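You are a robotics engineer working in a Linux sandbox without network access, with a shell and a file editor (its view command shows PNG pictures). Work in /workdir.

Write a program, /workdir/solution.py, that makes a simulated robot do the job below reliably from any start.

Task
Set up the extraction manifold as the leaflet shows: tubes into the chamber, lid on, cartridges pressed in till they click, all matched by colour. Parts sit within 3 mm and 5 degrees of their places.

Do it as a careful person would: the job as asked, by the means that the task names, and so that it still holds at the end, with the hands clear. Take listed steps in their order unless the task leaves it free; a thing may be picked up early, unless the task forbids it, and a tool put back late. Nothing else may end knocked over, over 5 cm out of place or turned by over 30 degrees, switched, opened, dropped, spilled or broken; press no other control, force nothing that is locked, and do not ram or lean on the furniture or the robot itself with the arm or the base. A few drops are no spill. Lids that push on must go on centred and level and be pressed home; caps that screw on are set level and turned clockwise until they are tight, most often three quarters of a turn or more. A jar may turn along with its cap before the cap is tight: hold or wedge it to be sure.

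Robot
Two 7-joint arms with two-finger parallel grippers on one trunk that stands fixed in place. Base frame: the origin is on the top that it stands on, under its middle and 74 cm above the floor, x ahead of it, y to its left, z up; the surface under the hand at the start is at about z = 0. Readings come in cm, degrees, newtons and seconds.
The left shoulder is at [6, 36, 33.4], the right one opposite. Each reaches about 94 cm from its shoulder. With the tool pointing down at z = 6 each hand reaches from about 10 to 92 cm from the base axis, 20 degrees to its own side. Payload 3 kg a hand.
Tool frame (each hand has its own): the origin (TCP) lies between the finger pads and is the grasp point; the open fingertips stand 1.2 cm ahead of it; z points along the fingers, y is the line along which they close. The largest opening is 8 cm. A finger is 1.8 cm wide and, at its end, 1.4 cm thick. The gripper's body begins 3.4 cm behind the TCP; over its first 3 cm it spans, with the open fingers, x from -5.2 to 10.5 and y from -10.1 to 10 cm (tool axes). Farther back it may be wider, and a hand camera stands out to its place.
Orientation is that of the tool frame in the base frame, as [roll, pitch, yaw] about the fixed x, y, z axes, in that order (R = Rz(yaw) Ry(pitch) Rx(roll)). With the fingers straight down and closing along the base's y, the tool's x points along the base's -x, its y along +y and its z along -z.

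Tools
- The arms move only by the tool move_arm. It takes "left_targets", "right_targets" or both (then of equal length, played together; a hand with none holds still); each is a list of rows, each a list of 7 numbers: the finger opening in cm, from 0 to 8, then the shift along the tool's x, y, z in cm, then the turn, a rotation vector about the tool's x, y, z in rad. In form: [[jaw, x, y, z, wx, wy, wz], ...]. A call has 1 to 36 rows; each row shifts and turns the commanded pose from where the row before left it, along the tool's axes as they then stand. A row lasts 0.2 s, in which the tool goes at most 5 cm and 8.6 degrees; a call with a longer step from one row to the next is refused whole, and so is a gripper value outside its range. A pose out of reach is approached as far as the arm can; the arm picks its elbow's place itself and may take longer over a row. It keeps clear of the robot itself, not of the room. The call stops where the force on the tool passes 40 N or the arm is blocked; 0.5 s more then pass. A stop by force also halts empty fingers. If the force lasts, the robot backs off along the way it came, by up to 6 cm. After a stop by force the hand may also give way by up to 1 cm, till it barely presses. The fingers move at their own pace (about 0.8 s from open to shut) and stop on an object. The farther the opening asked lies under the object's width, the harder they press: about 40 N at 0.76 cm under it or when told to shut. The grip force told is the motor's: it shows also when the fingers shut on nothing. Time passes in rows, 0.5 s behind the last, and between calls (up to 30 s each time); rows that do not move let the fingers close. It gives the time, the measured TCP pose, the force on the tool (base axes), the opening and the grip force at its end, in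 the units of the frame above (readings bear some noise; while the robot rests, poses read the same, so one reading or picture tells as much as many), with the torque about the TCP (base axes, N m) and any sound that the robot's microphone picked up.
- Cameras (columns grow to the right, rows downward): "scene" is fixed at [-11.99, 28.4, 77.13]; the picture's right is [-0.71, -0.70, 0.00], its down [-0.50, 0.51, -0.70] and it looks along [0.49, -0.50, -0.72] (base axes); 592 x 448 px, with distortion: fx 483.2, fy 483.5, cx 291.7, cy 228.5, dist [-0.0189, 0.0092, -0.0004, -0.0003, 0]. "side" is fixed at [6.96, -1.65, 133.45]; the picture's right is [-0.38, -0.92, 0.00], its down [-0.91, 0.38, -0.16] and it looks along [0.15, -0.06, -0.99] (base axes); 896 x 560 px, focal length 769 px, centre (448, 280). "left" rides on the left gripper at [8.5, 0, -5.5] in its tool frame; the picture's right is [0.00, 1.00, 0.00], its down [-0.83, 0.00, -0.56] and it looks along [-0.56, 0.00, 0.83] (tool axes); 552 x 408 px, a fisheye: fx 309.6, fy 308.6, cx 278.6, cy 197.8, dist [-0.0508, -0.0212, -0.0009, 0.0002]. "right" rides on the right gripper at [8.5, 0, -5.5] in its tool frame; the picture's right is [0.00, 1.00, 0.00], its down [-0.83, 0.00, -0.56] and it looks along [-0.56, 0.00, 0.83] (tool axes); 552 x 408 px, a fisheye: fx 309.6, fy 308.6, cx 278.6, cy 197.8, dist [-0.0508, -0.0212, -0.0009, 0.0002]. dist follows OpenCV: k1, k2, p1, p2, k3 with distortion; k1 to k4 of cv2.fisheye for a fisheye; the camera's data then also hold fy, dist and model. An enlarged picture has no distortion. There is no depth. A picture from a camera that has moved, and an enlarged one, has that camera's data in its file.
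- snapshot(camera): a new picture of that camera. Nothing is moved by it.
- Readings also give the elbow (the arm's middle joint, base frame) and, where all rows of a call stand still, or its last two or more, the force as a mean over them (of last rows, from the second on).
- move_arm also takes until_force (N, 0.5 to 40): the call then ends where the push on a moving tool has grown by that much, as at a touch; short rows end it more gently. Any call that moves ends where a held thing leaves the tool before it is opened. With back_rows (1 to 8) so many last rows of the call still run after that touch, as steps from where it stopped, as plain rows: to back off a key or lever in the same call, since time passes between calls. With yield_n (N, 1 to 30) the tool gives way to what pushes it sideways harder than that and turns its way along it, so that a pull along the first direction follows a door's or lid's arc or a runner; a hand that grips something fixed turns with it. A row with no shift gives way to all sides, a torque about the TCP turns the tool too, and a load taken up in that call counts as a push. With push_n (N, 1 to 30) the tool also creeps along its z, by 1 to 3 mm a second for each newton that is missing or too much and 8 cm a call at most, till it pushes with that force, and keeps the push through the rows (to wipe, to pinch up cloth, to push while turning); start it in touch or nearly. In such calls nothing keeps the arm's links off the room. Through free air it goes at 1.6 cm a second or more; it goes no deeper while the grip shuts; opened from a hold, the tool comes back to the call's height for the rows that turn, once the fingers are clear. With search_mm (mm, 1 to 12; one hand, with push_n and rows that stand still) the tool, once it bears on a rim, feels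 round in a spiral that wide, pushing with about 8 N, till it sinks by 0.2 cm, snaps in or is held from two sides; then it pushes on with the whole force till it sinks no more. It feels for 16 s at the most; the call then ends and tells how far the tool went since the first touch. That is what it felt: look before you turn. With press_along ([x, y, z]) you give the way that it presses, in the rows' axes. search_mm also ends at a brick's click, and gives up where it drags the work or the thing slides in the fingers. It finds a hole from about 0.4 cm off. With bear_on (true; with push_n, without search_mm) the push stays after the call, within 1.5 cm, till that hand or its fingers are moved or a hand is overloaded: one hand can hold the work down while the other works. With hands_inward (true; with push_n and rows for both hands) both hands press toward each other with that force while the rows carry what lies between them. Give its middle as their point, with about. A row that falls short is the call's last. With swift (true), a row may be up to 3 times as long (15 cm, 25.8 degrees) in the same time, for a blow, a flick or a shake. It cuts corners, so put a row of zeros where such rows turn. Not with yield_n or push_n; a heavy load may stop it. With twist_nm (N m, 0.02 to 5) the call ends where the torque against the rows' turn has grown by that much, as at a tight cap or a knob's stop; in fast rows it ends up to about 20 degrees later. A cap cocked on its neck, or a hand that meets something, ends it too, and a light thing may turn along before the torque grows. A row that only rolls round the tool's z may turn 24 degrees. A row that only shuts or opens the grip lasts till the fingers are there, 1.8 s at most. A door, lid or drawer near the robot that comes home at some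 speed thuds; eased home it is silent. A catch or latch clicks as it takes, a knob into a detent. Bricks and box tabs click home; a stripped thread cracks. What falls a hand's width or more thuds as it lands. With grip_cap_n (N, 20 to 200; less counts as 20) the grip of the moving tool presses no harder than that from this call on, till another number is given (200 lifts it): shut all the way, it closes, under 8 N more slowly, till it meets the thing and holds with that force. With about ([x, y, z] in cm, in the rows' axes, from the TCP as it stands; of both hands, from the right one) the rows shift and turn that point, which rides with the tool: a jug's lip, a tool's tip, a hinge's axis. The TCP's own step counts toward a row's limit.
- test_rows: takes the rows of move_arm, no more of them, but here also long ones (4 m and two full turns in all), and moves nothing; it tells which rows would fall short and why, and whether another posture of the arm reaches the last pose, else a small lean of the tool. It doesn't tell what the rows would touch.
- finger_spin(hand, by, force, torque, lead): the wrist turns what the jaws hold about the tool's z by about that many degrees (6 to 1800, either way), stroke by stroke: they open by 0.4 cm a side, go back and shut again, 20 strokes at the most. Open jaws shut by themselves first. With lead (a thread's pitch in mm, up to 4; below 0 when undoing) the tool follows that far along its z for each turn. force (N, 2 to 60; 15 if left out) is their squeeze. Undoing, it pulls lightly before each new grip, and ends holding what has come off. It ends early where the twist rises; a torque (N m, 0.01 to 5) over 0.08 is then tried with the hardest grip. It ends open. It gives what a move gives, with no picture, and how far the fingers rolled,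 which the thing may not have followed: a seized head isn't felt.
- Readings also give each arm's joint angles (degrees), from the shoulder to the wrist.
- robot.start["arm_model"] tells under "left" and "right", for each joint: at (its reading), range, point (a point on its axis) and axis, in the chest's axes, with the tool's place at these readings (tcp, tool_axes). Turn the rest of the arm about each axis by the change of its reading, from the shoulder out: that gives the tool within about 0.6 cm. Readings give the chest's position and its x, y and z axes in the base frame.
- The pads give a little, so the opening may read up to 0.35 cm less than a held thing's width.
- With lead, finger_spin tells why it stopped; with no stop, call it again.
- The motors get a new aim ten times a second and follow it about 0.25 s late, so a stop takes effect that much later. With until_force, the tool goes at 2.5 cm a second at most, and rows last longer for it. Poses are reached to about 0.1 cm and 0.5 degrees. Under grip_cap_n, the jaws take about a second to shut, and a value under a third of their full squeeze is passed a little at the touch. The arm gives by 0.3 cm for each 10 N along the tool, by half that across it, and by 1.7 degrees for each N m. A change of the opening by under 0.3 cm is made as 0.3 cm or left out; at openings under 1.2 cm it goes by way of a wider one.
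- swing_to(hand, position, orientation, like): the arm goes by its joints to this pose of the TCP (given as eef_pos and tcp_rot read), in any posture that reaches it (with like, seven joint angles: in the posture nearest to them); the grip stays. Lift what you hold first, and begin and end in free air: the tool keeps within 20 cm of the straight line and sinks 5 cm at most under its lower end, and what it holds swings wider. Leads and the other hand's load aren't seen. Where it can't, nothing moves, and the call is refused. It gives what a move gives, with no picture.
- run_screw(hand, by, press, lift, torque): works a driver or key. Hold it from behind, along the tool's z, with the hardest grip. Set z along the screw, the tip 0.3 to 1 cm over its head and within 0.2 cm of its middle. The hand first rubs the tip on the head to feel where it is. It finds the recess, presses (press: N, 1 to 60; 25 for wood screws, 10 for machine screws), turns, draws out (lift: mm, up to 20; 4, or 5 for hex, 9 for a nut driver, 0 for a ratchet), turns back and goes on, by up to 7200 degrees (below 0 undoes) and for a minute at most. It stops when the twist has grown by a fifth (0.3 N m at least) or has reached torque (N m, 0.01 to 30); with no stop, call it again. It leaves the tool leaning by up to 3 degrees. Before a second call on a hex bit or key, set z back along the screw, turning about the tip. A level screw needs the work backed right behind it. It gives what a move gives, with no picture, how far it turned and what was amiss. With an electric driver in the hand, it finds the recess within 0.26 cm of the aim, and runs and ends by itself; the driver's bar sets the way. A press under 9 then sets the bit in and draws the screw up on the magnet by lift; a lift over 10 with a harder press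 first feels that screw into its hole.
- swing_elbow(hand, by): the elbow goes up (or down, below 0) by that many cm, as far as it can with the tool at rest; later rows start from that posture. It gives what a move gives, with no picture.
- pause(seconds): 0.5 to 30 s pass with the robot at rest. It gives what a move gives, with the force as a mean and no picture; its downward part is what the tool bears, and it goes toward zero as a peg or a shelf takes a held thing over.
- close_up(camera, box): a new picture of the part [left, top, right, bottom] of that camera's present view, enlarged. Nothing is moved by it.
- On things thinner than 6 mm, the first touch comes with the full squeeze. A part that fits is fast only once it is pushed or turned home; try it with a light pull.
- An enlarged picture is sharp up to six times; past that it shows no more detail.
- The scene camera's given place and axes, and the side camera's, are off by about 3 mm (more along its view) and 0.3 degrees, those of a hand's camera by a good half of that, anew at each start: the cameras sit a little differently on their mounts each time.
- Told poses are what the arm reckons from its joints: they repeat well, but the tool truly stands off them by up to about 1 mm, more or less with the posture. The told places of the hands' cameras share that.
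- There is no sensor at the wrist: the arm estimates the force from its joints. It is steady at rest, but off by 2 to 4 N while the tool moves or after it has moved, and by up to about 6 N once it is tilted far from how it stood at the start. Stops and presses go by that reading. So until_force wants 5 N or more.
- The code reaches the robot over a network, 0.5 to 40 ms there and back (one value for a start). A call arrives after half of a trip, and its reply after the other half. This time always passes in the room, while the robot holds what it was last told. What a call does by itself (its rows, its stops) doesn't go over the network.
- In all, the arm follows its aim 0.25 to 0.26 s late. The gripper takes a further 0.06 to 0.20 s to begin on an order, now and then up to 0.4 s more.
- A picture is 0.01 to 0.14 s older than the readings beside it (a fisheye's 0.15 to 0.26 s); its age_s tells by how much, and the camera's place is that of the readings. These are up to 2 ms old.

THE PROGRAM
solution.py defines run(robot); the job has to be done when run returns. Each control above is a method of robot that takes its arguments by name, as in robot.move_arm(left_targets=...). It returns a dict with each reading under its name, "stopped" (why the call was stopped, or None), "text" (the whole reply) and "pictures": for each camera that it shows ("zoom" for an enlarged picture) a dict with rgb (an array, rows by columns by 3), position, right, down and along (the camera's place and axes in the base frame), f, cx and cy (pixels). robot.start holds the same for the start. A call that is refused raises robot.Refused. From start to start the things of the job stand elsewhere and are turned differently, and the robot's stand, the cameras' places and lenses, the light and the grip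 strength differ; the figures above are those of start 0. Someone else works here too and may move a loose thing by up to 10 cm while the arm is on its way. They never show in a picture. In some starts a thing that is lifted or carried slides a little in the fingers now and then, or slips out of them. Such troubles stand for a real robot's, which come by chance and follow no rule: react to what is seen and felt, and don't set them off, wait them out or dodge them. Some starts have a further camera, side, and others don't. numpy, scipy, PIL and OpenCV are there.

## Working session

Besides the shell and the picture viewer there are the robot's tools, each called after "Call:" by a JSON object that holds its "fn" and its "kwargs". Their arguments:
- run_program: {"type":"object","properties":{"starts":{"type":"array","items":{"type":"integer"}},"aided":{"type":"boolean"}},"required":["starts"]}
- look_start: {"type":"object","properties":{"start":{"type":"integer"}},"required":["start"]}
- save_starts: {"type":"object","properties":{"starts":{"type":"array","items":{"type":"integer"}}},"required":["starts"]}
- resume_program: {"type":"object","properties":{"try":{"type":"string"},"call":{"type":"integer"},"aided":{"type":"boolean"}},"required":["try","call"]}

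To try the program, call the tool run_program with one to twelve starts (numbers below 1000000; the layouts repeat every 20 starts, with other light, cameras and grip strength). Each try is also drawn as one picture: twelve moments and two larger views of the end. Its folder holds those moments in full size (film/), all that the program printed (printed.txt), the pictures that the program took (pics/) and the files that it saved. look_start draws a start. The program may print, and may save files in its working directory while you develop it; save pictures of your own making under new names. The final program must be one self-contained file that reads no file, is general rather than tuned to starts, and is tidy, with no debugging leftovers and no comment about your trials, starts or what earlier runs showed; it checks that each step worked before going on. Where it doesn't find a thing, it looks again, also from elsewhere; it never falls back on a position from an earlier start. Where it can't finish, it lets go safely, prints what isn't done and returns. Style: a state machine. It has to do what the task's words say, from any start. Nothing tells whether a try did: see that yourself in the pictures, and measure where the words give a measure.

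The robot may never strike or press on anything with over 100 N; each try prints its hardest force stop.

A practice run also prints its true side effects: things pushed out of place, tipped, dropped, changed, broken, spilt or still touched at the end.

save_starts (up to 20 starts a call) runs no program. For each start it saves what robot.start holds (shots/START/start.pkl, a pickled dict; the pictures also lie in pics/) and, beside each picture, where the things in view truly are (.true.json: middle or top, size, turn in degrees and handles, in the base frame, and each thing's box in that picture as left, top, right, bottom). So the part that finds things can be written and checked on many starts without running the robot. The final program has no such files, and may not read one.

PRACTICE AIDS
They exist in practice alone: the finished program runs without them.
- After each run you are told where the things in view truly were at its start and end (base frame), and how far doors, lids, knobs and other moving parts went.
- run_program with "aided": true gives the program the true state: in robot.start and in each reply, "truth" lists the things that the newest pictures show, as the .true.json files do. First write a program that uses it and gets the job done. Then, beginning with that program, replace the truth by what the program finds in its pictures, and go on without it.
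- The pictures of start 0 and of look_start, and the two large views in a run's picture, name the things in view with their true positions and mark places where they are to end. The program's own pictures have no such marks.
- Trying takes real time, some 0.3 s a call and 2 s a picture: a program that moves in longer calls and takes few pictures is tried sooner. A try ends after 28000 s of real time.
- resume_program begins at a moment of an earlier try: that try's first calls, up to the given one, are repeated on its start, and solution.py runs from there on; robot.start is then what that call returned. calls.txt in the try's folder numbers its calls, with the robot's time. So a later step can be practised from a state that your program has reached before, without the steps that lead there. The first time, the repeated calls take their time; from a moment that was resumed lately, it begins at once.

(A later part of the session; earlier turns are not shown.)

Call:
{"fn": "run_program", "kwargs": {"starts": [171,157,158,159,160,161,162,163,164,165,166,169]}}

```text
start 171: the program ran to its end; ended at 796 s after 467 calls; force stops 1, the hardest at 40 N; side effects: none; picture: runs/042_start171/film.png
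truly, at the start (base frame, cm): manifold chamber middle [22.5, -8.8, 4.8], turned -160.0 degrees; collection tube middle [23.4, 17.9, 4.6], turned -94.0 degrees; collection tube middle [23.2, 13.5, 4.6], turned -94.0 degrees; collection tube middle [22.9, 9.2, 4.6], turned -94.0 degrees; collection tube middle [22.6, 4.8, 4.6], turned -94.0 degrees; manifold lid middle [24.9, -37.9, 2.6], turned -99.0 degrees; extraction cartridge middle [32.7, -32.5, 4.7], turned -99.0 degrees; extraction cartridge middle [32.0, -36.8, 4.7], turned -99.0 degrees; extraction cartridge middle [31.3, -41.1, 4.7], turned -99.0 degrees; extraction cartridge middle [30.6, -45.5, 4.7], turned -99.0 degrees; manifold leaflet middle [57.7, -16.1, 13.3], turned -90.0 degrees; lens wipe box middle [59.0, -61.0, 3.5], turned -97.0 degrees; cartridge holder middle [26.5, -38.1, 1.0], turned -99.0 degrees; collection tube holder middle [23.0, 11.3, 1.7], turned -94.0 degrees
truly, at the end (base frame, cm): manifold chamber middle [22.5, -8.8, 4.8], turned -160.0 degrees; collection tube middle [22.2, -8.9, 4.8], turned -56.0 degrees; collection tube middle [29.8, -6.1, 4.8], turned -44.0 degrees; collection tube middle [18.5, -10.2, 4.8], turned -134.0 degrees; collection tube middle [26.0, -7.5, 4.8], turned -88.0 degrees; manifold lid middle [24.2, -8.1, 10.8], turned -160.0 degrees; extraction cartridge middle [18.5, -10.2, 15.4], turned -93.0 degrees; extraction cartridge middle [22.3, -8.8, 15.4], turned -47.0 degrees; extraction cartridge middle [26.1, -7.5, 15.4], turned -138.0 degrees; extraction cartridge middle [29.8, -6.1, 15.4], turned -93.0 degrees
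fetch: the red tube is not where it was
The manifold is set up.

start 157: the program ran to its end; ended at 784 s after 489 calls; force stops 0; side effects: none; picture: runs/042_start157/film.png
truly, at the start (base frame, cm): manifold chamber middle [30.7, -2.7, 4.8], turned 21.0 degrees; collection tube middle [28.0, 29.0, 4.6], turned -67.0 degrees; collection tube middle [29.7, 25.0, 4.6], turned -67.0 degrees; collection tube middle [31.5, 20.9, 4.6], turned -67.0 degrees; collection tube middle [33.2, 16.9, 4.6], turned -67.0 degrees; manifold lid middle [27.2, -27.5, 2.6], turned -87.0 degrees; extraction cartridge middle [33.6, -20.5, 4.7], turned -87.0 degrees; extraction cartridge middle [33.8, -24.9, 4.7], turned -87.0 degrees; extraction cartridge middle [34.1, -29.3, 4.7], turned -87.0 degrees; extraction cartridge middle [34.7, -37.3, 1.6], turned -103.0 degrees; manifold leaflet middle [60.0, 3.4, 13.3], turned -85.0 degrees; cartridge holder middle [28.7, -27.4, 1.0], turned -87.0 degrees; collection tube holder middle [30.6, 23.0, 1.7], turned -67.0 degrees; label tape roll middle [64.0, 44.0, 1.0], turned -90.0 degrees
truly, at the end (base frame, cm): manifold chamber middle [30.7, -2.7, 4.8], turned 21.0 degrees; collection tube middle [30.9, -2.6, 4.8], turned -59.0 degrees; collection tube middle [23.5, -5.5, 4.8], turned -47.0 degrees; collection tube middle [34.7, -1.2, 4.8], turned 14.0 degrees; collection tube middle [27.2, -4.1, 4.8], turned -60.0 degrees; manifold lid middle [29.1, -3.4, 10.8], turned 21.0 degrees; extraction cartridge middle [34.7, -1.2, 15.4], turned -76.0 degrees; extraction cartridge middle [31.0, -2.7, 15.4], turned -46.0 degrees; extraction cartridge middle [27.2, -4.1, 15.4], turned -90.0 degrees; extraction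 cartridge middle [23.5, -5.6, 15.4], turned 122.0 degrees
The manifold is set up.

start 158: the program ran to its end; ended at 949 s after 511 calls; force stops 0; side effects: none; picture: runs/042_start158/film.png
truly, at the start (base frame, cm): manifold chamber middle [26.1, 0.6, 4.8], turned 86.0 degrees; collection tube middle [28.0, 34.1, 4.6], turned -83.0 degrees; collection tube middle [28.6, 29.8, 4.6], turned -83.0 degrees; collection tube middle [29.1, 25.4, 4.6], turned -83.0 degrees; collection tube middle [29.7, 21.0, 4.6], turned -83.0 degrees; manifold lid middle [25.1, -26.3, 2.6], turned -84.0 degrees; extraction cartridge middle [32.2, -16.6, 1.6], turned 54.0 degrees; extraction cartridge middle [33.1, -20.4, 1.5], turned 108.0 degrees; extraction cartridge middle [32.1, -27.8, 4.7], turned -84.0 degrees; extraction cartridge middle [33.5, -37.8, 0.9], turned -65.0 degrees; manifold leaflet middle [52.4, -4.0, 13.3], turned -91.0 degrees; cartridge holder middle [26.7, -26.1, 1.0], turned -84.0 degrees; lens wipe box middle [59.0, -51.0, 3.5], turned -97.0 degrees; collection tube holder middle [28.8, 27.6, 1.7], turned -83.0 degrees; label tape roll middle [59.0, 49.0, 1.0], turned -90.0 degrees
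truly, at the end (base frame, cm): manifold chamber middle [26.2, 0.5, 4.8], turned 86.0 degrees; collection tube middle [26.1, 0.8, 4.8], turned -134.0 degrees; collection tube middle [25.7, -7.2, 4.8], turned -14.0 degrees; collection tube middle [26.4, 4.8, 4.8], turned -54.0 degrees; collection tube middle [25.9, -3.2, 4.8], turned -115.0 degrees; manifold lid middle [26.0, -1.3, 10.8], turned 86.0 degrees; extraction cartridge middle [26.4, 4.8, 15.4], turned 150.0 degrees; extraction cartridge middle [26.1, 0.7, 15.4], turned -128.0 degrees; extraction cartridge middle [25.9, -3.3, 15.4], turned -89.0 degrees; extraction cartridge middle [25.6, -7.3, 15.4], turned 31.0 degrees
The manifold is set up.

start 159: the program ran to its end; ended at 802 s after 464 calls; force stops 0; side effects: none; picture: runs/042_start159/film.png
truly, at the start (base frame, cm): manifold chamber middle [27.6, 4.5, 4.8], turned -32.0 degrees; collection tube middle [27.0, 38.5, 4.6], turned -94.0 degrees; collection tube middle [26.7, 34.1, 4.6], turned -94.0 degrees; collection tube middle [26.4, 29.7, 4.6], turned -94.0 degrees; collection tube middle [26.1, 25.3, 4.6], turned -94.0 degrees; manifold lid middle [22.6, -19.6, 2.6], turned -95.0 degrees; extraction cartridge middle [31.7, -8.1, 0.9], turned 97.0 degrees; extraction cartridge middle [29.6, -18.1, 4.7], turned -95.0 degrees; extraction cartridge middle [29.2, -22.5, 4.7], turned -95.0 degrees; extraction cartridge middle [29.7, -29.3, 1.6], turned -7.0 degrees; manifold leaflet middle [54.7, 5.0, 13.3], turned -91.0 degrees; label tape roll middle [59.0, 54.0, 1.0], turned -90.0 degrees; lens wipe box middle [59.0, -46.0, 3.5], turned -97.0 degrees
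truly, at the end (base frame, cm): manifold chamber middle [27.6, 4.5, 4.8], turned -32.0 degrees; collection tube middle [27.8, 4.4, 4.8], turned -79.0 degrees; collection tube middle [21.0, 8.6, 4.8], turned -80.0 degrees; collection tube middle [31.3, 2.3, 4.8], turned -80.0 degrees; collection tube middle [24.4, 6.5, 4.8], turned -95.0 degrees; manifold lid middle [26.1, 5.4, 10.8], turned -32.0 degrees; extraction cartridge middle [31.3, 2.3, 15.4], turned -54.0 degrees; extraction cartridge middle [27.8, 4.4, 15.4], turned -99.0 degrees; extraction cartridge middle [24.4, 6.5, 15.4], turned -99.0 degrees; extraction cartridge middle [21.0, 8.6, 15.4], turned 170.0 degrees
The manifold is set up.

start 160: the program ran to its end; ended at 621 s after 398 calls; force stops 0; side effects: none; picture: runs/042_start160/film.png
truly, at the start (base frame, cm): manifold chamber middle [34.9, -14.6, 4.8], turned -1.0 degrees; collection tube middle [27.5, 15.6, 4.6], turned -65.0 degrees; collection tube middle [29.4, 11.6, 4.6], turned -65.0 degrees; collection tube middle [31.2, 7.6, 4.6], turned -65.0 degrees; collection tube middle [33.1, 3.7, 4.6], turned -65.0 degrees; manifold lid middle [28.7, -32.7, 2.6], turned -109.0 degrees; extraction cartridge middle [37.2, -28.7, 4.7], turned -109.0 degrees; extraction cartridge middle [35.8, -32.8, 4.7], turned -109.0 degrees; extraction cartridge middle [34.4, -37.0, 4.7], turned -109.0 degrees; extraction cartridge middle [33.0, -41.1, 4.7], turned -109.0 degrees; manifold leaflet middle [58.9, -12.5, 13.3], turned -93.0 degrees; cartridge holder middle [30.2, -33.2, 1.0], turned -109.0 degrees; lens wipe box middle [64.0, -61.0, 3.5], turned -97.0 degrees; collection tube holder middle [30.3, 9.6, 1.7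], turned -65.0 degrees
truly, at the end (base frame, cm): manifold chamber middle [34.9, -14.7, 4.8], turned -1.0 degrees; collection tube middle [35.2, -14.6, 4.8], turned 131.0 degrees; collection tube middle [27.1, -14.5, 4.8], turned -81.0 degrees; collection tube middle [39.2, -14.7, 4.8], turned -35.0 degrees; collection tube middle [31.2, -14.6, 4.8], turned -64.0 degrees; manifold lid middle [33.2, -14.6, 10.8], turned -1.0 degrees; extraction cartridge middle [39.2, -14.7, 15.4], turned -96.0 degrees; extraction cartridge middle [35.2, -14.6, 15.4], turned -159.0 degrees; extraction cartridge middle [31.2, -14.5, 15.4], turned -98.0 degrees; extraction cartridge middle [27.1, -14.5, 15.4], turned 16.0 degrees
The manifold is set up.

start 161: the program ran to its end; ended at 753 s after 477 calls; force stops 0; side effects: none; picture: runs/042_start161/film.png
truly, at the start (base frame, cm): manifold chamber middle [28.7, 9.1, 4.8], turned 60.0 degrees; collection tube middle [35.4, 41.7, 4.6], turned -94.0 degrees; collection tube middle [35.1, 37.3, 4.6], turned -94.0 degrees; collection tube middle [34.8, 32.9, 4.6], turned -94.0 degrees; collection tube middle [34.5, 28.5, 4.6], turned -94.0 degrees; manifold lid middle [27.9, -18.9, 2.6], turned -87.0 degrees; extraction cartridge middle [34.4, -11.9, 4.7], turned -87.0 degrees; extraction cartridge middle [34.6, -16.3, 4.7], turned -87.0 degrees; extraction cartridge middle [34.8, -20.7, 4.7], turned -87.0 degrees; extraction cartridge middle [35.1, -25.1, 4.7], turned -87.0 degrees; manifold leaflet middle [57.8, 12.1, 13.3], turned -101.0 degrees; collection tube holder middle [34.9, 35.1, 1.7], turned -94.0 degrees; label tape roll middle [64.0, 59.0, 1.0], turned -90.0 degrees; lens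 wipe box middle [64.0, -41.0, 3.5], turned -97.0 degrees
truly, at the end (base frame, cm): manifold chamber middle [28.7, 9.0, 4.8], turned 60.0 degrees; collection tube middle [28.8, 9.2, 4.8], turned -140.0 degrees; collection tube middle [24.7, 2.3, 4.8], turned -49.0 degrees; collection tube middle [30.8, 12.7, 4.8], turned -79.0 degrees; collection tube middle [26.7, 5.8, 4.8], turned -169.0 degrees; manifold lid middle [27.7, 7.5, 10.8], turned 60.0 degrees; extraction cartridge middle [30.7, 12.7, 15.4], turned -68.0 degrees; extraction cartridge middle [28.7, 9.2, 15.4], turned 172.0 degrees; extraction cartridge middle [26.7, 5.8, 15.4], turned -23.0 degrees; extraction cartridge middle [24.7, 2.3, 15.4], turned -70.0 degrees
The manifold is set up.

start 162: the program ran to its end; ended at 842 s after 497 calls; force stops 0; side effects: none; picture: runs/042_start162/film.png
truly, at the start (base frame, cm): manifold chamber middle [29.7, 0.4, 4.8], turned -153.0 degrees; collection tube middle [32.7, 33.0, 4.6], turned -100.0 degrees; collection tube middle [31.9, 28.7, 4.6], turned -100.0 degrees; collection tube middle [31.2, 24.3, 4.6], turned -100.0 degrees; collection tube middle [30.4, 20.0, 4.6], turned -100.0 degrees; manifold lid middle [24.2, -29.4, 2.6], turned 81.0 degrees; extraction cartridge middle [31.9, -14.9, 1.4], turned -175.0 degrees; extraction cartridge middle [32.0, -23.3, 4.7], turned -91.0 degrees; extraction cartridge middle [32.0, -27.7, 4.7], turned -91.0 degrees; extraction cartridge middle [32.8, -33.7, 1.6], turned 103.0 degrees; manifold leaflet middle [55.4, 7.7, 13.3], turned -89.0 degrees; label tape roll middle [59.0, 49.0, 1.0], turned -90.0 degrees; collection tube holder middle [31.6, 26.5, 1.7], turned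 -100.0 degrees
truly, at the end (base frame, cm): manifold chamber middle [29.7, 0.4, 4.8], turned -153.0 degrees; collection tube middle [29.5, 0.3, 4.8], turned -44.0 degrees; collection tube middle [36.5, 4.0, 4.8], turned -74.0 degrees; collection tube middle [25.9, -1.5, 4.8], turned -147.0 degrees; collection tube middle [33.0, 2.1, 4.8], turned -57.0 degrees; manifold lid middle [31.2, 1.2, 10.8], turned -153.0 degrees; extraction cartridge middle [25.8, -1.5, 15.4], turned -177.0 degrees; extraction cartridge middle [29.4, 0.3, 15.4], turned -86.0 degrees; extraction cartridge middle [33.0, 2.1, 15.4], turned -107.0 degrees; extraction cartridge middle [36.4, 4.0, 15.4], turned 180.0 degrees
fetch: the blue cartridge is not where it was
The manifold is set up.

start 163: the program ran to its end; ended at 886 s after 484 calls; force stops 1, the hardest at 40 N; side effects: none; picture: runs/042_start163/film.png
truly, at the start (base frame, cm): manifold chamber middle [25.6, 4.9, 4.8], turned -151.0 degrees; collection tube middle [25.1, 36.1, 4.6], turned -75.0 degrees; collection tube middle [26.2, 31.8, 4.6], turned -75.0 degrees; collection tube middle [27.4, 27.6, 4.6], turned -75.0 degrees; collection tube middle [28.6, 23.4, 4.6], turned -75.0 degrees; manifold lid middle [22.8, -21.9, 2.6], turned -86.0 degrees; extraction cartridge middle [29.4, -8.4, 0.9], turned 85.0 degrees; extraction cartridge middle [29.5, -19.2, 4.7], turned -86.0 degrees; extraction cartridge middle [29.8, -23.6, 4.7], turned -86.0 degrees; extraction cartridge middle [31.7, -30.2, 1.6], turned -95.0 degrees; manifold leaflet middle [54.2, 16.4, 13.3], turned -81.0 degrees; label tape roll middle [59.0, 54.0, 1.0], turned -90.0 degrees; collection tube holder middle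 [26.8, 29.7, 1.7], turned -75.0 degrees; cartridge holder middle [24.4, -21.8, 1.0], turned -86.0 degrees
truly, at the end (base frame, cm): manifold chamber middle [25.6, 4.9, 4.8], turned -151.0 degrees; collection tube middle [25.4, 4.8, 4.8], turned -77.0 degrees; collection tube middle [32.4, 8.6, 4.8], turned 0.0 degrees; collection tube middle [21.8, 2.9, 4.8], turned -151.0 degrees; collection tube middle [28.9, 6.7, 4.8], turned 14.0 degrees; manifold lid middle [27.1, 5.8, 10.8], turned -152.0 degrees; extraction cartridge middle [21.9, 2.8, 15.4], turned 51.0 degrees; extraction cartridge middle [25.4, 4.8, 15.4], turned -84.0 degrees; extraction cartridge middle [28.9, 6.7, 15.4], turned -104.0 degrees; extraction cartridge middle [32.4, 8.6, 15.4], turned 175.0 degrees
The manifold is set up.

start 164: the program ran to its end; ended at 1160 s after 620 calls; force stops 0; side effects: none; picture: runs/042_start164/film.png
truly, at the start (base frame, cm): manifold chamber middle [26.5, -7.4, 4.8], turned 135.0 degrees; collection tube middle [23.6, 28.3, 4.6], turned -83.0 degrees; collection tube middle [24.1, 24.0, 4.6], turned -83.0 degrees; collection tube middle [24.6, 19.6, 4.6], turned -83.0 degrees; collection tube middle [25.1, 15.2, 4.6], turned -83.0 degrees; manifold lid middle [23.0, -31.0, 2.6], turned -83.0 degrees; extraction cartridge middle [28.9, -23.5, 4.7], turned -82.0 degrees; extraction cartridge middle [29.4, -27.9, 4.7], turned -82.0 degrees; extraction cartridge middle [30.8, -34.7, 1.8], turned 97.0 degrees; extraction cartridge middle [31.8, -37.9, 1.6], turned -25.0 degrees; manifold leaflet middle [53.1, -10.0, 13.3], turned -82.0 degrees; cartridge holder middle [24.6, -30.8, 1.0], turned -82.0 degrees; lens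 wipe box middle [59.0, -56.0, 3.5], turned -97.0 degrees
truly, at the end (base frame, cm): manifold chamber middle [26.5, -7.4, 4.8], turned 135.0 degrees; collection tube middle [26.4, -7.3, 4.8], turned 23.0 degrees; collection tube middle [32.0, -12.9, 4.8], turned -144.0 degrees; collection tube middle [23.5, -4.4, 4.8], turned -24.0 degrees; collection tube middle [29.2, -10.0, 4.8], turned 67.0 degrees; manifold lid middle [27.8, -8.6, 10.8], turned 135.0 degrees; extraction cartridge middle [23.5, -4.3, 15.4], turned -172.0 degrees; extraction cartridge middle [26.4, -7.2, 15.4], turned -112.0 degrees; extraction cartridge middle [29.2, -10.0, 15.4], turned -156.0 degrees; extraction cartridge middle [32.1, -12.8, 15.4], turned -13.0 degrees
fetch: the lid slipped out of the fingers
align: the red cartridge slipped out of the fingers
The manifold is set up.

start 165: the program ran to its end; ended at 695 s after 431 calls; force stops 0; side effects: none; picture: runs/042_start165/film.png
truly, at the start (base frame, cm): manifold chamber middle [28.9, 5.8, 4.8], turned 158.0 degrees; collection tube middle [29.4, 36.1, 4.6], turned -91.0 degrees; collection tube middle [29.3, 31.7, 4.6], turned -91.0 degrees; collection tube middle [29.2, 27.3, 4.6], turned -91.0 degrees; collection tube middle [29.0, 22.9, 4.6], turned -91.0 degrees; manifold lid middle [28.9, -15.0, 2.6], turned -98.0 degrees; extraction cartridge middle [36.5, -9.3, 4.7], turned -98.0 degrees; extraction cartridge middle [36.0, -13.7, 4.7], turned -98.0 degrees; extraction cartridge middle [35.4, -18.0, 4.7], turned -98.0 degrees; extraction cartridge middle [34.5, -27.5, 1.2], turned -126.0 degrees; manifold leaflet middle [56.7, -1.5, 13.3], turned -85.0 degrees; collection tube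 holder middle [29.2, 29.5, 1.7], turned -91.0 degrees; lens wipe box middle [64.0, -41.0, 3.5], turned -97.0 degrees; cartridge holder middle [30.5, -15.2, 1.0], turned -98.0 degrees
truly, at the end (base frame, cm): manifold chamber middle [28.9, 5.8, 4.8], turned 158.0 degrees; collection tube middle [28.7, 5.9, 4.8], turned -98.0 degrees; collection tube middle [36.1, 2.9, 4.8], turned -114.0 degrees; collection tube middle [24.9, 7.4, 4.8], turned -157.0 degrees; collection tube middle [32.4, 4.4, 4.8], turned -83.0 degrees; manifold lid middle [30.5, 5.1, 10.8], turned 158.0 degrees; extraction cartridge middle [24.9, 7.4, 15.4], turned -119.0 degrees; extraction cartridge middle [28.6, 5.9, 15.4], turned -75.0 degrees; extraction cartridge middle [32.3, 4.4, 15.4], turned -161.0 degrees; extraction cartridge middle [36.1, 2.8, 15.4], turned 45.0 degrees
The manifold is set up.

start 166: the program ran to its end; ended at 1151 s after 624 calls; force stops 0; side effects: none; picture: runs/042_start166/film.png
truly, at the start (base frame, cm): manifold chamber middle [30.2, -1.0, 4.8], turned 124.0 degrees; collection tube middle [29.8, 32.2, 4.6], turned -77.0 degrees; collection tube middle [30.8, 27.9, 4.6], turned -77.0 degrees; collection tube middle [31.8, 23.6, 4.6], turned -77.0 degrees; collection tube middle [32.7, 19.3, 4.6], turned -77.0 degrees; manifold lid middle [24.1, -25.6, 2.6], turned -88.0 degrees; extraction cartridge middle [31.3, -18.9, 4.7], turned -90.0 degrees; extraction cartridge middle [33.7, -21.6, 1.4], turned -63.0 degrees; extraction cartridge middle [34.5, -28.5, 1.2], turned -25.0 degrees; extraction cartridge middle [32.2, -37.0, 1.2], turned -121.0 degrees; manifold leaflet middle [53.1, 5.7, 13.3], turned -87.0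 degrees; cartridge holder middle [26.1, -25.5, 1.0], turned -90.0 degrees; lens wipe box middle [59.0, -51.0, 3.5], turned -97.0 degrees; collection tube holder middle [31.3, 25.7, 1.7], turned -77.0 degrees; label tape roll middle [59.0, 49.0, 1.0], turned -90.0 degrees
truly, at the end (base frame, cm): manifold chamber middle [30.2, -1.0, 4.8], turned 124.0 degrees; collection tube middle [30.1, -0.8, 4.8], turned -102.0 degrees; collection tube middle [34.6, -7.4, 4.8], turned -132.0 degrees; collection tube middle [27.8, 2.6, 4.8], turned -13.0 degrees; collection tube middle [32.3, -4.1, 4.8], turned -85.0 degrees; manifold lid middle [31.2, -2.5, 10.8], turned 124.0 degrees; extraction cartridge middle [27.8, 2.5, 15.4], turned -85.0 degrees; extraction cartridge middle [30.1, -0.8, 15.4], turned 145.0 degrees; extraction cartridge middle [32.3, -4.2, 15.4], turned 11.0 degrees; extraction cartridge middle [34.6, -7.4, 15.4], turned -18.0 degrees
fetch: the yellow tube slipped out of the fingers
hand_over: the red cartridge is not seen in the other hand
choose: the yellow cartridge is not found
fetch: the yellow cartridge slipped out of the fingers
The manifold is set up.

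start 169: the program ran to its end; ended at 676 s after 419 calls; force stops 0; side effects: none; picture: runs/042_start169/film.png
truly, at the start (base frame, cm): manifold chamber middle [29.7, -5.2, 4.8], turned -23.0 degrees; collection tube middle [32.3, 23.0, 4.6], turned -118.0 degrees; collection tube middle [30.2, 19.1, 4.6], turned -118.0 degrees; collection tube middle [28.1, 15.2, 4.6], turned -118.0 degrees; collection tube middle [26.1, 11.4, 4.6], turned -118.0 degrees; manifold lid middle [23.3, -28.9, 2.6], turned -72.0 degrees; extraction cartridge middle [27.7, -20.5, 4.7], turned -72.0 degrees; extraction cartridge middle [29.9, -22.3, 1.6], turned 88.0 degrees; extraction cartridge middle [30.5, -28.8, 4.7], turned -72.0 degrees; extraction cartridge middle [31.9, -33.0, 4.7], turned -72.0 degrees; manifold leaflet middle [54.7, -13.6, 13.3], turned -94.0 degrees; collection tube holder middle [29.2, 17.2, 1.7], turned -118.0 degrees; cartridge holder middle [24.9, -28.4, 1.0], turned -72.0 degrees
truly, at the end (base frame, cm): manifold chamber middle [29.7, -5.2, 4.8], turned -23.0 degrees; collection tube middle [30.0, -5.3, 4.8], turned -97.0 degrees; collection tube middle [22.5, -2.2, 4.8], turned -141.0 degrees; collection tube middle [33.6, -6.9, 4.8], turned -157.0 degrees; collection tube middle [26.2, -3.7, 4.8], turned -111.0 degrees; manifold lid middle [28.1, -4.5, 10.8], turned -23.0 degrees; extraction cartridge middle [33.6, -6.9, 15.4], turned -88.0 degrees; extraction cartridge middle [30.0, -5.3, 15.4], turned -143.0 degrees; extraction cartridge middle [26.3, -3.8, 15.4], turned -137.0 degrees; extraction cartridge middle [22.6, -2.2, 15.4], turned -46.0 degrees
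The manifold is set up.
```

```bash
cd /workdir; python3 dev/sum.py 042 | grep -v "low:" | grep -E "##|TROUBLE|RECOVER|LIFT_OFF|short|SET_DOWN|CRASH|WITHDRAW WITH|RESEAT" | cut -c1-200
```

```text
## 042_start157
 yt#38: i [short L297 0.3/0] SWING (r t0 d0.4 o3.2) f a n g WITHDRAW c 
 yc#271: i (l t0 d1.4 o3.2) f a F P LIFT_OFF a F P h0.46 snap P g WITHDRAW c 
## 042_start158
 gc#330: i (l t135 d3.6 o8.0 R) f SET_DOWN 
 bc#415: i (l t105 d1.4 o2.8 R) f SET_DOWN 
 bc#441: i [short L870 0.3/0] SWING (l t90 d4.8 o2.8) f HAND_OVER a [short L912 0.4/0] SWING F P snap P g WITHDRAW c FINISH [short L964 0.3/0] SWING
## 042_start159
PREPARE SWING SWING SURVEY [short L144 0.3/0] SWING 
 yt#38: i [short L297 0.3/0] SWING (r t0 d0.4 o3.2) f a n g WITHDRAW c 
 bc#380: i (r t135 d3.6 o8.0 R) f SET_DOWN 
 bc#402: i (r t90 d4.8 o2.8) f HAND_OVER a [short L861 0.3/0] SWING F P snap P g WITHDRAW c FINISH
## 042_start160
## 042_start161
PREPARE SWING SWING SURVEY [short L144 0.3/0] SWING 
 rt#151: i (r t0 d0.4 o3.2) f a n LIFT_OFF a n g WITHDRAW c 
## 042_start162
   L689 !! TROUBLE fetch the blue cartridge is not where it was
    RECOVER SURVEY [short L704 0.3/0] SWING 
## 042_start163
PREPARE SWING SWING SURVEY [short L144 0.3/0] SWING 
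 bc#377: i SWING (l t75 d1.0 o2.3 R) f SET_DOWN 
## 042_start164
   L497 !! TROUBLE fetch the lid slipped out of the fingers
    RECOVER SURVEY [short L511 0.3/0] SWING 
 yc#357: i (l t-18 d3.6 o8.0 R) f SET_DOWN 
 rc#450: i (l t-18 d3.6 o8.0 R) f SET_DOWN 
 rc#472: i [short L901 0.4/0] SWING (r t90 d4.8 o2.8) f HAND_OVER a SWING [STOP L944] 
   L945 !! TROUBLE align the red cartridge slipped out of the fingers
    RECOVER SURVEY [short L957 0.3/0] SWING 
## 042_start165
## 042_start166
PREPARE SWING SWING SURVEY [short L145 0.3/0] SWING 
 yt#38: i [short L298 0.3/0] SWING (r t10 d0.4 o3.2) f [STOP L313] 
   L314 !! TROUBLE fetch the yellow tube slipped out of the fingers
    RECOVER SURVEY [short L328 0.3/0] SWING 
 yt#87: i [short L355 0.3/0] SWING (r t0 d0.4 o3.2) f a n g WITHDRAW c 
   L815 !! TROUBLE hand_over the red cartridge is not seen in the other hand
    RECOVER SWING SURVEY HAND_OVER a SWING F P P snap P g WITHDRAW c 
   L921 !! TROUBLE choose the yellow cartridge is not found
    RECOVER SURVEY [short L934 0.3/0] SWING 
   L983 !! TROUBLE fetch the yellow cartridge slipped out of the fingers
    RECOVER SWING SURVEY SWING 
 yc#556: i (l t75 d4.6 o2.8) f HAND_OVER a [short L1065 0.3/0] SWING F P snap P g WITHDRAW c FINISH SWING
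## 042_start169
 l#177: i [short L496 0.3/0] SWING (l t0 d-4.0 o6.6) f a n g WITHDRAW c 
## 042_start171
   L467 !! TROUBLE fetch the red tube is not where it was
    RECOVER SURVEY SWING 
```

```bash
cd /workdir; c() { echo "#### $1"; sed -n "$2" runs/042_start$1/log.txt | grep -v "POSTURE" | sed "s/{'hand.*}//" | cut -c1-175; }; c 171 455,467p; c 162 676,689p; c 166 805,816p;  c 166 '905,960p' | grep -v "tube\|^   #"
```

```text
#### 171
  fit292 red tube p[144, 147] share 0.16 hits 24 moved 0.27/11.2 [29.33 -46.39 2.15|z -0.779 -0.588 -0.22|yaw 34.5] 
  fit293 red tube p[144, 147] share 0.18 hits 27 moved 0.27/6.5 [30.54 -44.20 4.76|z -0.002 0.927 0.38|yaw 86.0] 
  fit294 tray p[144, 147] share 0.76 hits 38 moved 0.35/0.2 [26.50 -38.03 -0.05|z -0.001 -0.001 1.00|yaw -99.3] 
  fit295 tray p[144, 147] share 0.76 hits 38 moved 0.02/0.0 [26.49 -38.04 -0.07|z -0.001 -0.002 1.00|yaw -99.3] 
  fit296 tray p[144, 147] share 0.62 hits 38 moved 0.05/0.1 [26.50 -38.03 -0.05|z -0.001 -0.001 1.00|yaw 80.7] 
  pick red tube right tilt -20 depth 0.4 open 3.2 regrip False [30.57 -45.25 7.79|z -0.180 0.261 -0.95|yaw 119.5]
== FETCH red tube #147 real 392
   #148 t268 r  n9  [ 31.09 -45.93  13.13] F [0.3, -0.9, 1.2] w 3.17 q[4,-18,-34,168,-2,43,35]  
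   #150 t269 r  n4 {'until_force': 9} [ 30.93 -45.91  11.17] F [-0.2, 1.3, 0.7] w 3.17   
  fit297 red tube p[152] share 0.55 hits 35 moved 0.15/1.4 [30.43 -45.21 8.19|z -0.010 0.022 1.00|yaw 0.1] 
  fit298 red tube p[144, 147, 152] share 0.38 hits 71 moved 0.15/0.8 [30.49 -45.30 8.08|z -0.006 0.035 1.00|yaw 0.1] 
!! TROUBLE fetch the red tube is not where it was
#### 162
  fit330 blue cartridge p[315, 318] share 0.86 hits 138 moved 0.34/7.0 [30.48 -11.60 1.03|z -0.403 0.908 -0.11|yaw -59.7] 
  fit331 blue cartridge p[315, 318] share 0.86 hits 138 moved 0.01/0.1 [30.48 -11.60 1.04|z -0.403 0.909 -0.11|yaw -59.6] 
  fit332 blue cartridge p[315, 318] share 0.49 hits 91 moved 0.01/0.4 [32.42 -15.97 1.56|z 0.404 -0.908 0.12|yaw -60.0] 
  fit333 tray p[315, 318] share 0.85 hits 44 moved 0.04/0.3 [26.79 -25.55 -0.03|z 0.000 0.001 1.00|yaw -90.7] 
  fit334 tray p[315, 318] share 0.76 hits 22 moved 0.02/0.0 [26.79 -25.56 -0.02|z 0.000 0.001 1.00|yaw 89.2] 
  fit335 red cartridge p[315, 318] share 0.00 hits 0 moved 0.00/0.0 [36.27 -32.57 1.14|z 0.950 0.311 -0.02|yaw -163.5] 
  fit336 red cartridge p[315, 318] share 0.00 hits 0 moved 0.00/0.0 [31.71 -34.07 1.23|z -0.950 -0.311 0.02|yaw -163.5] 
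  pick blue cartridge left tilt 105 depth 5.0 open 2.8 regrip False [32.46 -16.07 2.39|z -0.062 0.139 -0.99|yaw -66.1]
== FETCH blue cartridge #318 real 654
   #319 t518 l  n2  [ 32.67 -16.43  22.34] F [0.5, 1.3, -0.1] w 2.81   
   #321 t525 l  n33 {'until_force': 9} [ 32.57 -16.27   5.99] F [0.6, 1.6, 2.0] w 2.81   
  fit337 blue cartridge p[323] share 0.04 hits 3 moved 0.03/1.3 [30.47 -11.61 1.10|z -0.407 0.909 -0.09|yaw -57.8] 
  fit338 blue cartridge p[323] share 0.05 hits 4 moved 0.23/4.8 [32.24 -16.01 1.64|z 0.378 -0.926 0.01|yaw -11.8] 
!! TROUBLE fetch the blue cartridge is not where it was
#### 166
   #401 t756 l  n1 {'grip_cap_n': 200} [ 33.28 -38.29   1.61] F [-0.4, 0.2, 0.3] w 1.44   
   #402 t758 l  n6  [ 33.36 -38.23   4.62] F [0.0, 0.6, -0.2] w 1.44   
   #403 t761 l  n13  [ 33.27 -38.26  22.54] F [1.8, -0.8, -0.5] w 1.44 q[63,53,14,55,-13,70,-149]  
== CHOOSE red cartridge #403 real 913
== HAND_OVER red cartridge #403 real 913
   #404 t766 l  n24  [35.13 -8.96 28.12] F [-0.7, -0.4, -0.5] w 1.44 q[59,-7,-1,146,6,10,-8]  
   #405 t772 r  n24  [ 38.51 -15.34  34.54] F [-0.2, -0.3, -0.2] w 3.2 q[78,-46,-58,147,9,62,-95]  
   #406 t773 r swing_elbow n0  [ 38.51 -15.42  34.53] F [-1.2, -1.1, 1.4] w 3.2 q[38,-25,-22,145,36,73,-118]  
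  fit364 red cartridge p[408, 410] share 0.48 hits 69 moved 0.40/2.6 [37.11 -12.86 31.12|z 0.351 -0.645 0.68|yaw -60.0] 
!! TROUBLE hand_over the red cartridge is not seen in the other hand
== RECOVER red cartridge #410 real 928
#### 166
== WITHDRAW red cartridge #468 real 1068
  height -0.07
  fit377 red cartridge p[471] share 0.81 hits 77 moved 0.23/1.1 [34.57 -7.41 18.97|z -0.013 -0.015 1.00|yaw 124.7] 
== CHECK red cartridge #472 real 1070
  fit378 lid p[476, 479] share 0.82 hits 138 moved 0.13/0.4 [31.20 -2.49 8.94|z -0.001 0.000 1.00|yaw 124.2] 
  fit379 lid p[476, 479] share 0.83 hits 138 moved 0.03/0.4 [31.22 -2.48 8.92|z -0.007 -0.002 1.00|yaw 124.2] 
  fit380 red cartridge p[476, 479] share 0.76 hits 146 moved 0.05/0.6 [34.56 -7.46 19.02|z -0.002 -0.012 1.00|yaw 124.2] 
== CHOOSE red cartridge #479 real 1074
!! TROUBLE choose the yellow cartridge is not found
== RECOVER yellow cartridge #479 real 1074
== SURVEY yellow cartridge #481 real 1076
  read [485, 488, 491, 494, 500, 503, 506, 509] 7s
     chamber [31.23 -2.38 -0.04|z 0.001 0.000 1.00|yaw 124.3]
     leaflet [43.46 2.28 0.00|z 0.000 0.000 1.00|yaw 3.0]
     tray [26.05 -25.67 -0.12|z 0.002 -0.000 1.00|yaw -90.2]
     lid [31.23 -2.54 8.87|z 0.001 -0.002 1.00|yaw 124.0]
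     blue cartridge [27.88 2.42 18.93|z 0.001 -0.002 1.00|yaw 124.0]
     green cartridge [30.12 -0.90 18.93|z 0.001 -0.002 1.00|yaw 124.0]
     yellow cartridge [32.71 -31.84 2.05|z -0.479 -0.854 0.20|yaw -124.7]
     red cartridge [34.59 -7.53 18.91|z 0.001 -0.002 1.00|yaw 124.0]
== CHOOSE yellow cartridge #509 real 1108
  pick yellow cartridge left tilt 75 depth 4.6 open 2.8 regrip False [35.10 -27.84 1.86|z -0.117 0.135 -0.98|yaw 58.1]
== INSPECT yellow cartridge #509 real 1111
```

```bash
cd /workdir; cat src/f_search.py; grep -n "cartridge" runs/042_start166/log.txt | grep "     yellow" | cut -c1-120
```

```text
# --------------------------------------------------------------------------- finding things

def spots(pictures, colour, height, solids, radius=0.0):
    """Places at this height where the pictures agree on a patch that no solid explains.

    With a radius, the patch is taken to be on the near side of an upright cylinder.
    """
    seen = []
    for picture in pictures:
        patches = picture.patches(colour)
        patches = patches[picture.shows(picture.on_level(patches, 0), solids)]
        points = picture.on_level(patches, height)
        seen.append(points + 0.8 * radius * unit((points - picture.eye) * [1, 1, 0]))
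    points = np.vstack(seen)
    points = points[(np.abs(points[:, :2] - [30, 0]) < [27, 65]).all(1)]
    views, votes, pull = np.zeros(len(points)), np.zeros(len(points)), np.zeros_like(points)
    for picture, own in zip(pictures, seen):
        views += picture.shows(picture.on_level(picture.project(points), 0), solids)
        if len(own) and len(points):
            misses = own[np.linalg.norm(own - points[:, None], axis=2).argmin(1)] - points
            vote = np.maximum(0, 1 - (misses ** 2).sum(1) / 1.8)
            votes += vote
            pull += vote[:, None] * misses
    found = []
    for i in np.argsort(-votes):
        point = points[i] + pull[i] / votes[i]
        agreed = views[i] < 3 or votes[i] > 1.4
        if agreed and all(np.linalg.norm(point - other) > 0.6 for other in found):
            found.append(point)
    return found


def row_guesses(pictures, foot, height, solids):
    """Poses for a thing at height 'foot' that bears the four colours in a row."""
    found = {colour: spots(pictures, colour, foot + height, solids) for colour in COLOURS}
    for a, b in itertools.combinations(COLOURS, 2):
        for p, q in itertools.product(found[a], found[b]):
            axis = unit(p - q)
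            if abs(np.linalg.norm(p - q) - (PLACES[a] - PLACES[b])) < 0.7:
                x, y, _ = (p + q - axis * (PLACES[a] + PLACES[b])) / 2
                yield flat(x, y, foot, np.degrees(np.arctan2(axis[1], axis[0])))


def rod_guesses(pictures, rod, solids):
    """Poses for a tube or cartridge that stands in its holder or lies."""
    band = np.mean(rod.BAND)
    for point in spots(pictures, rod.colour, rod.STORED + band, solids, rod.RADIUS):
        yield shift(*point[:2], rod.STORED)
    for height in (1.0, 1.9):
        for point in spots(pictures, rod.colour, height, solids):
            lying = [flat(*point, yaw) @ turn('y', 90) @ shift(0, 0, -band)
                     for yaw in range(0, 180, 15)]
            pose = max(lying, key=lambda pose: contrast(rod, pose, pictures))
            yield pose
            yield from rod.mistakable(pose)


def best_fit(thing, guesses, pictures, solids, taken=(), doubt=0.0):
    """Fits the most promising guesses; gives the best pose, or None where none agrees."""
    tried, fits = [], []

    def attempt(guess):
        guess, slack = thing.settle(guess)
        pose, share, hits = fit(thing, guess, pictures, slack, solids)
        if share > 0.6 * thing.SHARE and gap(guess, pose)[0] > 0.25:
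            pose, share, hits = fit(thing, pose, pictures, slack, solids)
        good = (thing.agrees(pose, share - doubt, hits, pictures)
                and clearance(apply(pose, thing.MIDDLE), taken) > 0)
        fits.append((good, share ** 2 * hits, pose))

    for guess in sorted(guesses, key=lambda pose: -contrast(thing, pose, pictures)):
        gaps = [gap(guess, other) for other in tried]
        if len(tried) < 24 and all(d > 0.6 or a > 4 for d, a in gaps):
            tried.append(guess)
            attempt(guess)
    for _, _, pose in sorted(fits, key=lambda found: found[:2])[-3:]:
        for other in thing.mistakable(pose):
            attempt(other)
    good, _, pose = max(fits, key=lambda found: found[:2], default=(False, 0, None))
    return pose if good else None


def board_guesses(pictures, board, taken):
    """Poses at which the pictures show a slate-blue border of the board's size."""
    cell, corner = 0.4, np.array([0.0, -70.0])
    grid = np.stack(np.meshgrid(np.arange(160), np.arange(350), indexing='ij'), -1) * cell + corner
    points = np.dstack([grid, np.full(grid.shape[:2], board.TOP)])
    votes, views = np.zeros((2, *grid.shape[:2]), np.float32)
    for picture in pictures:
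        shown = picture.shows(points.reshape(-1, 3)).reshape(votes.shape)
        red, green, blue = cv2.split(picture.colour_at(points))
        bluish = np.clip((blue - red - 3) / (0.12 * blue + 1), 0, 1)
        votes += shown * bluish * (abs(red + blue - 2 * green) < 15)
        views += shown
    slate = votes / np.maximum(views, 1.5)
    for solid in taken:
        slate[solid.distance(points) < 0.5] = 0
    patch = (np.indices((71, 71, 1)).transpose(1, 2, 3, 0)[:, :, 0] - [35, 35, 0]) * cell
    for yaw in range(0, 180, 5):
        beyond = (np.abs(apply(turn('z', -yaw), patch)[..., :2]) - board.HALF).max(-1)
        border = np.where(np.abs(beyond) < 1.2, -np.sign(beyond), 0).astype(np.float32)
        match = cv2.filter2D(slate, -1, border / (border > 0).sum())
        peaks = (match == cv2.dilate(match, np.ones((31, 31)))) & (match > 0.15)
        yield from (flat(x, y, 0, yaw) for x, y in grid[peaks])


def landmarks(pictures):
    """Points above the bench that two pictures both show, from the texture round them."""
    sift, matcher = cv2.SIFT_create(1500), cv2.BFMatcher(crossCheck=True)
    marked = [(p, *sift.detectAndCompute(np.uint8(np.clip(p.rgb.mean(2), 0, 255)), None))
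              for p in pictures]
    found = [np.zeros((0, 3))]
    for (a, keys_a, looks_a), (b, keys_b, looks_b) in itertools.combinations(marked, 2):
        if keys_a and keys_b and np.linalg.norm(b.eye - a.eye) > 3:
            pairs = matcher.match(looks_a, looks_b)
            u = a.rays(np.array([keys_a[m.queryIdx].pt for m in pairs]))
            v = b.rays(np.array([keys_b[m.trainIdx].pt for m in pairs]))
            normal = np.cross(u, v)
            depth = (np.cross(b.eye - a.eye, v) * normal).sum(1) / ((normal ** 2).sum(1) + 1e-9)
            points = a.eye + depth[:, None] * u
            meet = np.abs(unit(normal) @ (b.eye - a.eye)) < 0.15
            found.append(points[meet & (points[:, 2] > 1) & (points[:, 2] < 27)])
    return np.vstack(found)


def find_leaflet(leaflet, pictures):
    """Finds the leaflet as the leaning plane that holds the most landmarks."""
    points = landmarks(pictures)
    points = points[(points[:, 0] > 25) & (points[:, 0] < 80)]
    most = 15
    for yaw in range(-50, 51) if len(points) else ():
        local = apply(turn('z', -yaw), points)
        foot = local[:, 0] - local[:, 2] * np.tan(np.radians(leaflet.LEAN))
        near = np.abs(foot[:, None] - foot) < 0.3
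        on_it = near[near.sum(1).argmax()]
        if on_it.sum() > most:
            most = on_it.sum()
            leaflet.pose = turn('z', yaw) @ shift(np.median(foot[on_it]), 0, 0)
            leaflet.span(*np.percentile(local[on_it, 1], [1, 99]))
    return most > 15
292:     yellow cartridge [32.71 -31.79 2.00|z -0.488 -0.851 0.20|yaw -127.6]
349:     yellow cartridge [32.73 -31.77 2.00|z -0.501 -0.844 0.19|yaw -128.0]
841:     yellow cartridge None
955:     yellow cartridge [32.71 -31.84 2.05|z -0.479 -0.854 0.20|yaw -124.7]
1020:     yellow cartridge [32.53 -31.61 1.98|z -0.553 -0.812 0.19|yaw -114.3]
```

```bash
cd /workdir; grep -A14 "  read" runs/042_start171/log.txt | cut -c1-130; sed -n 425,456p runs/042_start171/log.txt | grep -v POSTURE | cut -c1-170; cat dev/show.py; grep -A14 "  read" runs/042_start162/log.txt | grep "blue cart"
```

```text
  read [11, 14, 17, 20, 28, 31, 34, 37] 170s
     chamber [24.02 -8.27 -0.30|z 0.001 0.004 1.00|yaw -160.1]
     leaflet [47.95 0.00 0.00|z 0.000 0.000 1.00|yaw 0.0]
     tray [26.46 -38.38 -0.00|z 0.000 -0.000 1.00|yaw -99.2]
     tube holder [23.09 11.55 0.01|z 0.003 0.003 1.00|yaw 86.3]
     blue tube [22.82 9.09 8.10|z 0.013 0.008 1.00|yaw -0.0]
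     green tube [23.38 17.86 8.09|z 0.010 -0.011 1.00|yaw 0.0]
     yellow tube [22.52 4.68 8.09|z 0.007 0.008 1.00|yaw -0.0]
     red tube [30.44 -46.96 4.05|z -0.158 -0.944 -0.29|yaw 86.2]
     lid [24.83 -38.00 0.40|z -0.000 0.000 1.00|yaw -99.3]
     blue cartridge [32.64 -32.57 8.01|z -0.019 -0.011 1.00|yaw -0.0]
     green cartridge [31.93 -36.92 8.10|z -0.008 0.011 1.00|yaw 0.0]
     yellow cartridge [31.24 -41.25 8.10|z -0.001 0.013 1.00|yaw 0.0]
     red cartridge [23.09 13.43 8.81|z 0.022 -0.034 1.00|yaw 0.0]
== CHOOSE  #37 real 216
--
  read [158, 161, 164, 167, 173, 176, 179, 182] 25s
     chamber [24.06 -8.26 -0.28|z 0.000 0.000 1.00|yaw -160.3]
     leaflet [48.04 0.00 0.00|z 0.000 0.000 1.00|yaw 0.0]
     tray [26.33 -38.36 -0.01|z -0.001 -0.000 1.00|yaw -99.2]
     tube holder [23.02 11.08 -0.12|z -0.001 -0.001 1.00|yaw 86.1]
     blue tube [18.42 -10.28 8.27|z 0.000 0.000 1.00|yaw -160.3]
     green tube [22.18 -8.93 8.27|z 0.000 0.000 1.00|yaw -160.3]
     yellow tube [25.95 -7.58 8.27|z 0.000 0.000 1.00|yaw -160.3]
     red tube [23.24 13.45 8.09|z 0.002 0.002 1.00|yaw 0.0]
     lid [24.87 -38.01 0.42|z 0.000 0.002 1.00|yaw -99.3]
     blue cartridge [32.69 -32.56 8.02|z 0.005 0.003 1.00|yaw -0.0]
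     green cartridge [31.93 -36.90 8.12|z -0.008 0.007 1.00|yaw 0.0]
     yellow cartridge [31.23 -41.27 8.15|z 0.008 0.005 1.00|yaw -0.0]
     red cartridge [30.50 -45.58 8.15|z -0.000 0.017 1.00|yaw -0.0]
== CHOOSE red tube #182 real 450
== WITHDRAW blue tube #131 real 365
   #132 t233 l  n8 {'until_force': 9} [ 18.43 -10.19  11.78] F [0.2, 0.2, -1.3] w 2.21   
== CHECK blue tube #132 real 366
   #133 t234 l  n1  [ 18.45 -10.15  12.83] F [0.7, 0.9, -0.1] w 2.21   
   #134 t238 l  n15  [23.16 -8.67 14.8 ] F [-0.8, 0.1, 0.8] w 7.97 q[85,7,-16,142,4,32,-4]  
   #137 t240 l  n2  [ 15.65 -11.21  14.76] F [0.9, -0.4, -0.6] w 7.97   
  fit277 chamber p[136, 139] share 0.70 hits 306 moved 0.07/0.1 [24.10 -8.15 -0.00|z 0.001 -0.000 1.00|yaw -160.2] 
  fit278 blue tube p[136, 139] share 0.68 hits 82 moved 0.04/0.9 [18.45 -10.15 8.55|z 0.013 -0.008 1.00|yaw -160.2] 
== CHOOSE blue tube #139 real 371
  pick red tube right tilt 90 depth 3.7 open 2.8 regrip False [31.17 -43.62 5.57|z -0.292 0.324 -0.90|yaw 80.5]
== INSPECT red tube #139 real 379
   #140 t255 l  n33  [40.69 52.83 64.25] F [0.6, -0.4, 0.5] w 7.97 q[40,-44,-34,103,-29,104,27]  
   #141 t256 l swing_to n0 {'hand': 'left', 'position': [40.79121294131291, 52.716818285680446, 64.27287503381149], 'orientation': [-178.9628619121481, 10.648021520105063
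   #142 t260 r  n18  [ 37.19 -45.31  14.89] F [1.7, 1.2, 2.4] w 7.97 q[0,-5,-22,154,12,55,66]  
   #145 t262 r  n3  [ 27.73 -44.78  18.11] F [1.2, -0.5, 2.9] w 7.97   
  fit279 red tube p[144, 147] share 0.23 hits 31 moved 0.34/4.0 [30.51 -47.05 3.73|z -0.098 -0.941 -0.32|yaw 85.8] 
  fit280 red tube p[144, 147] share 0.18 hits 27 moved 0.27/6.5 [30.54 -44.20 4.76|z -0.002 0.927 0.38|yaw 86.0] 
  fit281 red tube p[144, 147] share 0.40 hits 56 moved 0.26/3.0 [30.78 -45.28 8.23|z 0.043 0.029 1.00|yaw -0.0] 
  fit282 red tube p[144, 147] share 0.43 hits 60 moved 0.22/2.0 [30.58 -45.23 8.19|z 0.010 0.037 1.00|yaw 0.0] 
  fit283 red tube p[144, 147] share 0.18 hits 21 moved 0.60/5.2 [27.53 -45.96 1.36|z -0.837 0.541 0.08|yaw 148.4] 
  fit284 red tube p[144, 147] share 0.23 hits 31 moved 0.34/4.0 [30.51 -47.05 3.73|z -0.098 -0.941 -0.32|yaw 85.8] 
  fit285 red tube p[144, 147] share 0.19 hits 18 moved 0.69/3.4 [30.01 -47.53 1.33|z 0.837 -0.548 -0.02|yaw 148.3] 
  fit286 red tube p[144, 147] share 0.18 hits 20 moved 0.49/8.6 [27.82 -45.48 1.07|z -0.697 0.701 -0.15|yaw -45.7] 
  fit287 red tube p[144, 147] share 0.21 hits 19 moved 0.20/6.0 [30.07 -44.99 0.86|z -0.304 0.948 -0.09|yaw -73.7] 
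  fit288 red tube p[144, 147] share 0.19 hits 27 moved 0.50/3.6 [31.68 -44.97 2.22|z 0.838 0.544 0.04|yaw 31.3] 
  fit289 red tube p[144, 147] share 0.22 hits 15 moved 0.21/3.0 [29.69 -47.84 0.86|z 0.669 -0.743 -0.00|yaw 106.5] 
  fit290 red tube p[144, 147] share 0.17 hits 21 moved 0.77/4.0 [31.04 -47.66 1.76|z 0.322 -0.946 0.02|yaw -71.7] 
  fit291 red tube p[144, 147] share 0.14 hits 20 moved 0.52/5.7 [29.39 -46.70 2.40|z -0.849 -0.519 -0.10|yaw 30.4] 
  fit292 red tube p[144, 147] share 0.16 hits 24 moved 0.27/11.2 [29.33 -46.39 2.15|z -0.779 -0.588 -0.22|yaw 34.5] 
  fit293 red tube p[144, 147] share 0.18 hits 27 moved 0.27/6.5 [30.54 -44.20 4.76|z -0.002 0.927 0.38|yaw 86.0] 
# python3 dev/show.py out.png cols size 015_start1:55 ...   (fit numbers; suffix c = crop, r = raw)
exec(open('/workdir/dev/lib.py').read())
ims=[];size=int(sys.argv[3])
for a in sys.argv[4:]:
    r,ns=a.split(':');d=rundir(r);F=load(d+'/fits.pkl')
    for n in ns.split(','):
        if n[0]=='p': im=np.clip(rpic(d,int(n[1:])).rgb[:,:,::-1],0,255).astype(np.uint8);ims.append(im);continue
        f=F[int(n.rstrip('cr'))]
        for k in f['pics']:
            p=rpic(d,k);p.blockers+=[Solid(*s) for s in f['solids']]
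            ims.append(draw(p,[] if 'r' in n else [(thing_of(f['name']),f['result'][0])],1,size if 'c' in n else None))
cols=int(sys.argv[2]);out=np.zeros((-(-len(ims)//cols)*size,cols*size,3),np.uint8)
for i,im in enumerate(ims):
    s=size/max(im.shape[:2]);im=cv2.resize(im,None,fx=s,fy=s,interpolation=cv2.INTER_AREA)
    out[i//cols*size:,i%cols*size:][:im.shape[0],:im.shape[1]]=im[:size,:size]
cv2.imwrite(sys.argv[1],out)
     blue cartridge [30.36 -11.55 0.71|z -0.405 0.885 -0.23|yaw -62.8]
     blue cartridge [36.35 -13.40 1.00|z -0.974 0.223 0.03|yaw 165.9]
== CHOOSE blue cartridge #355 real 710
```

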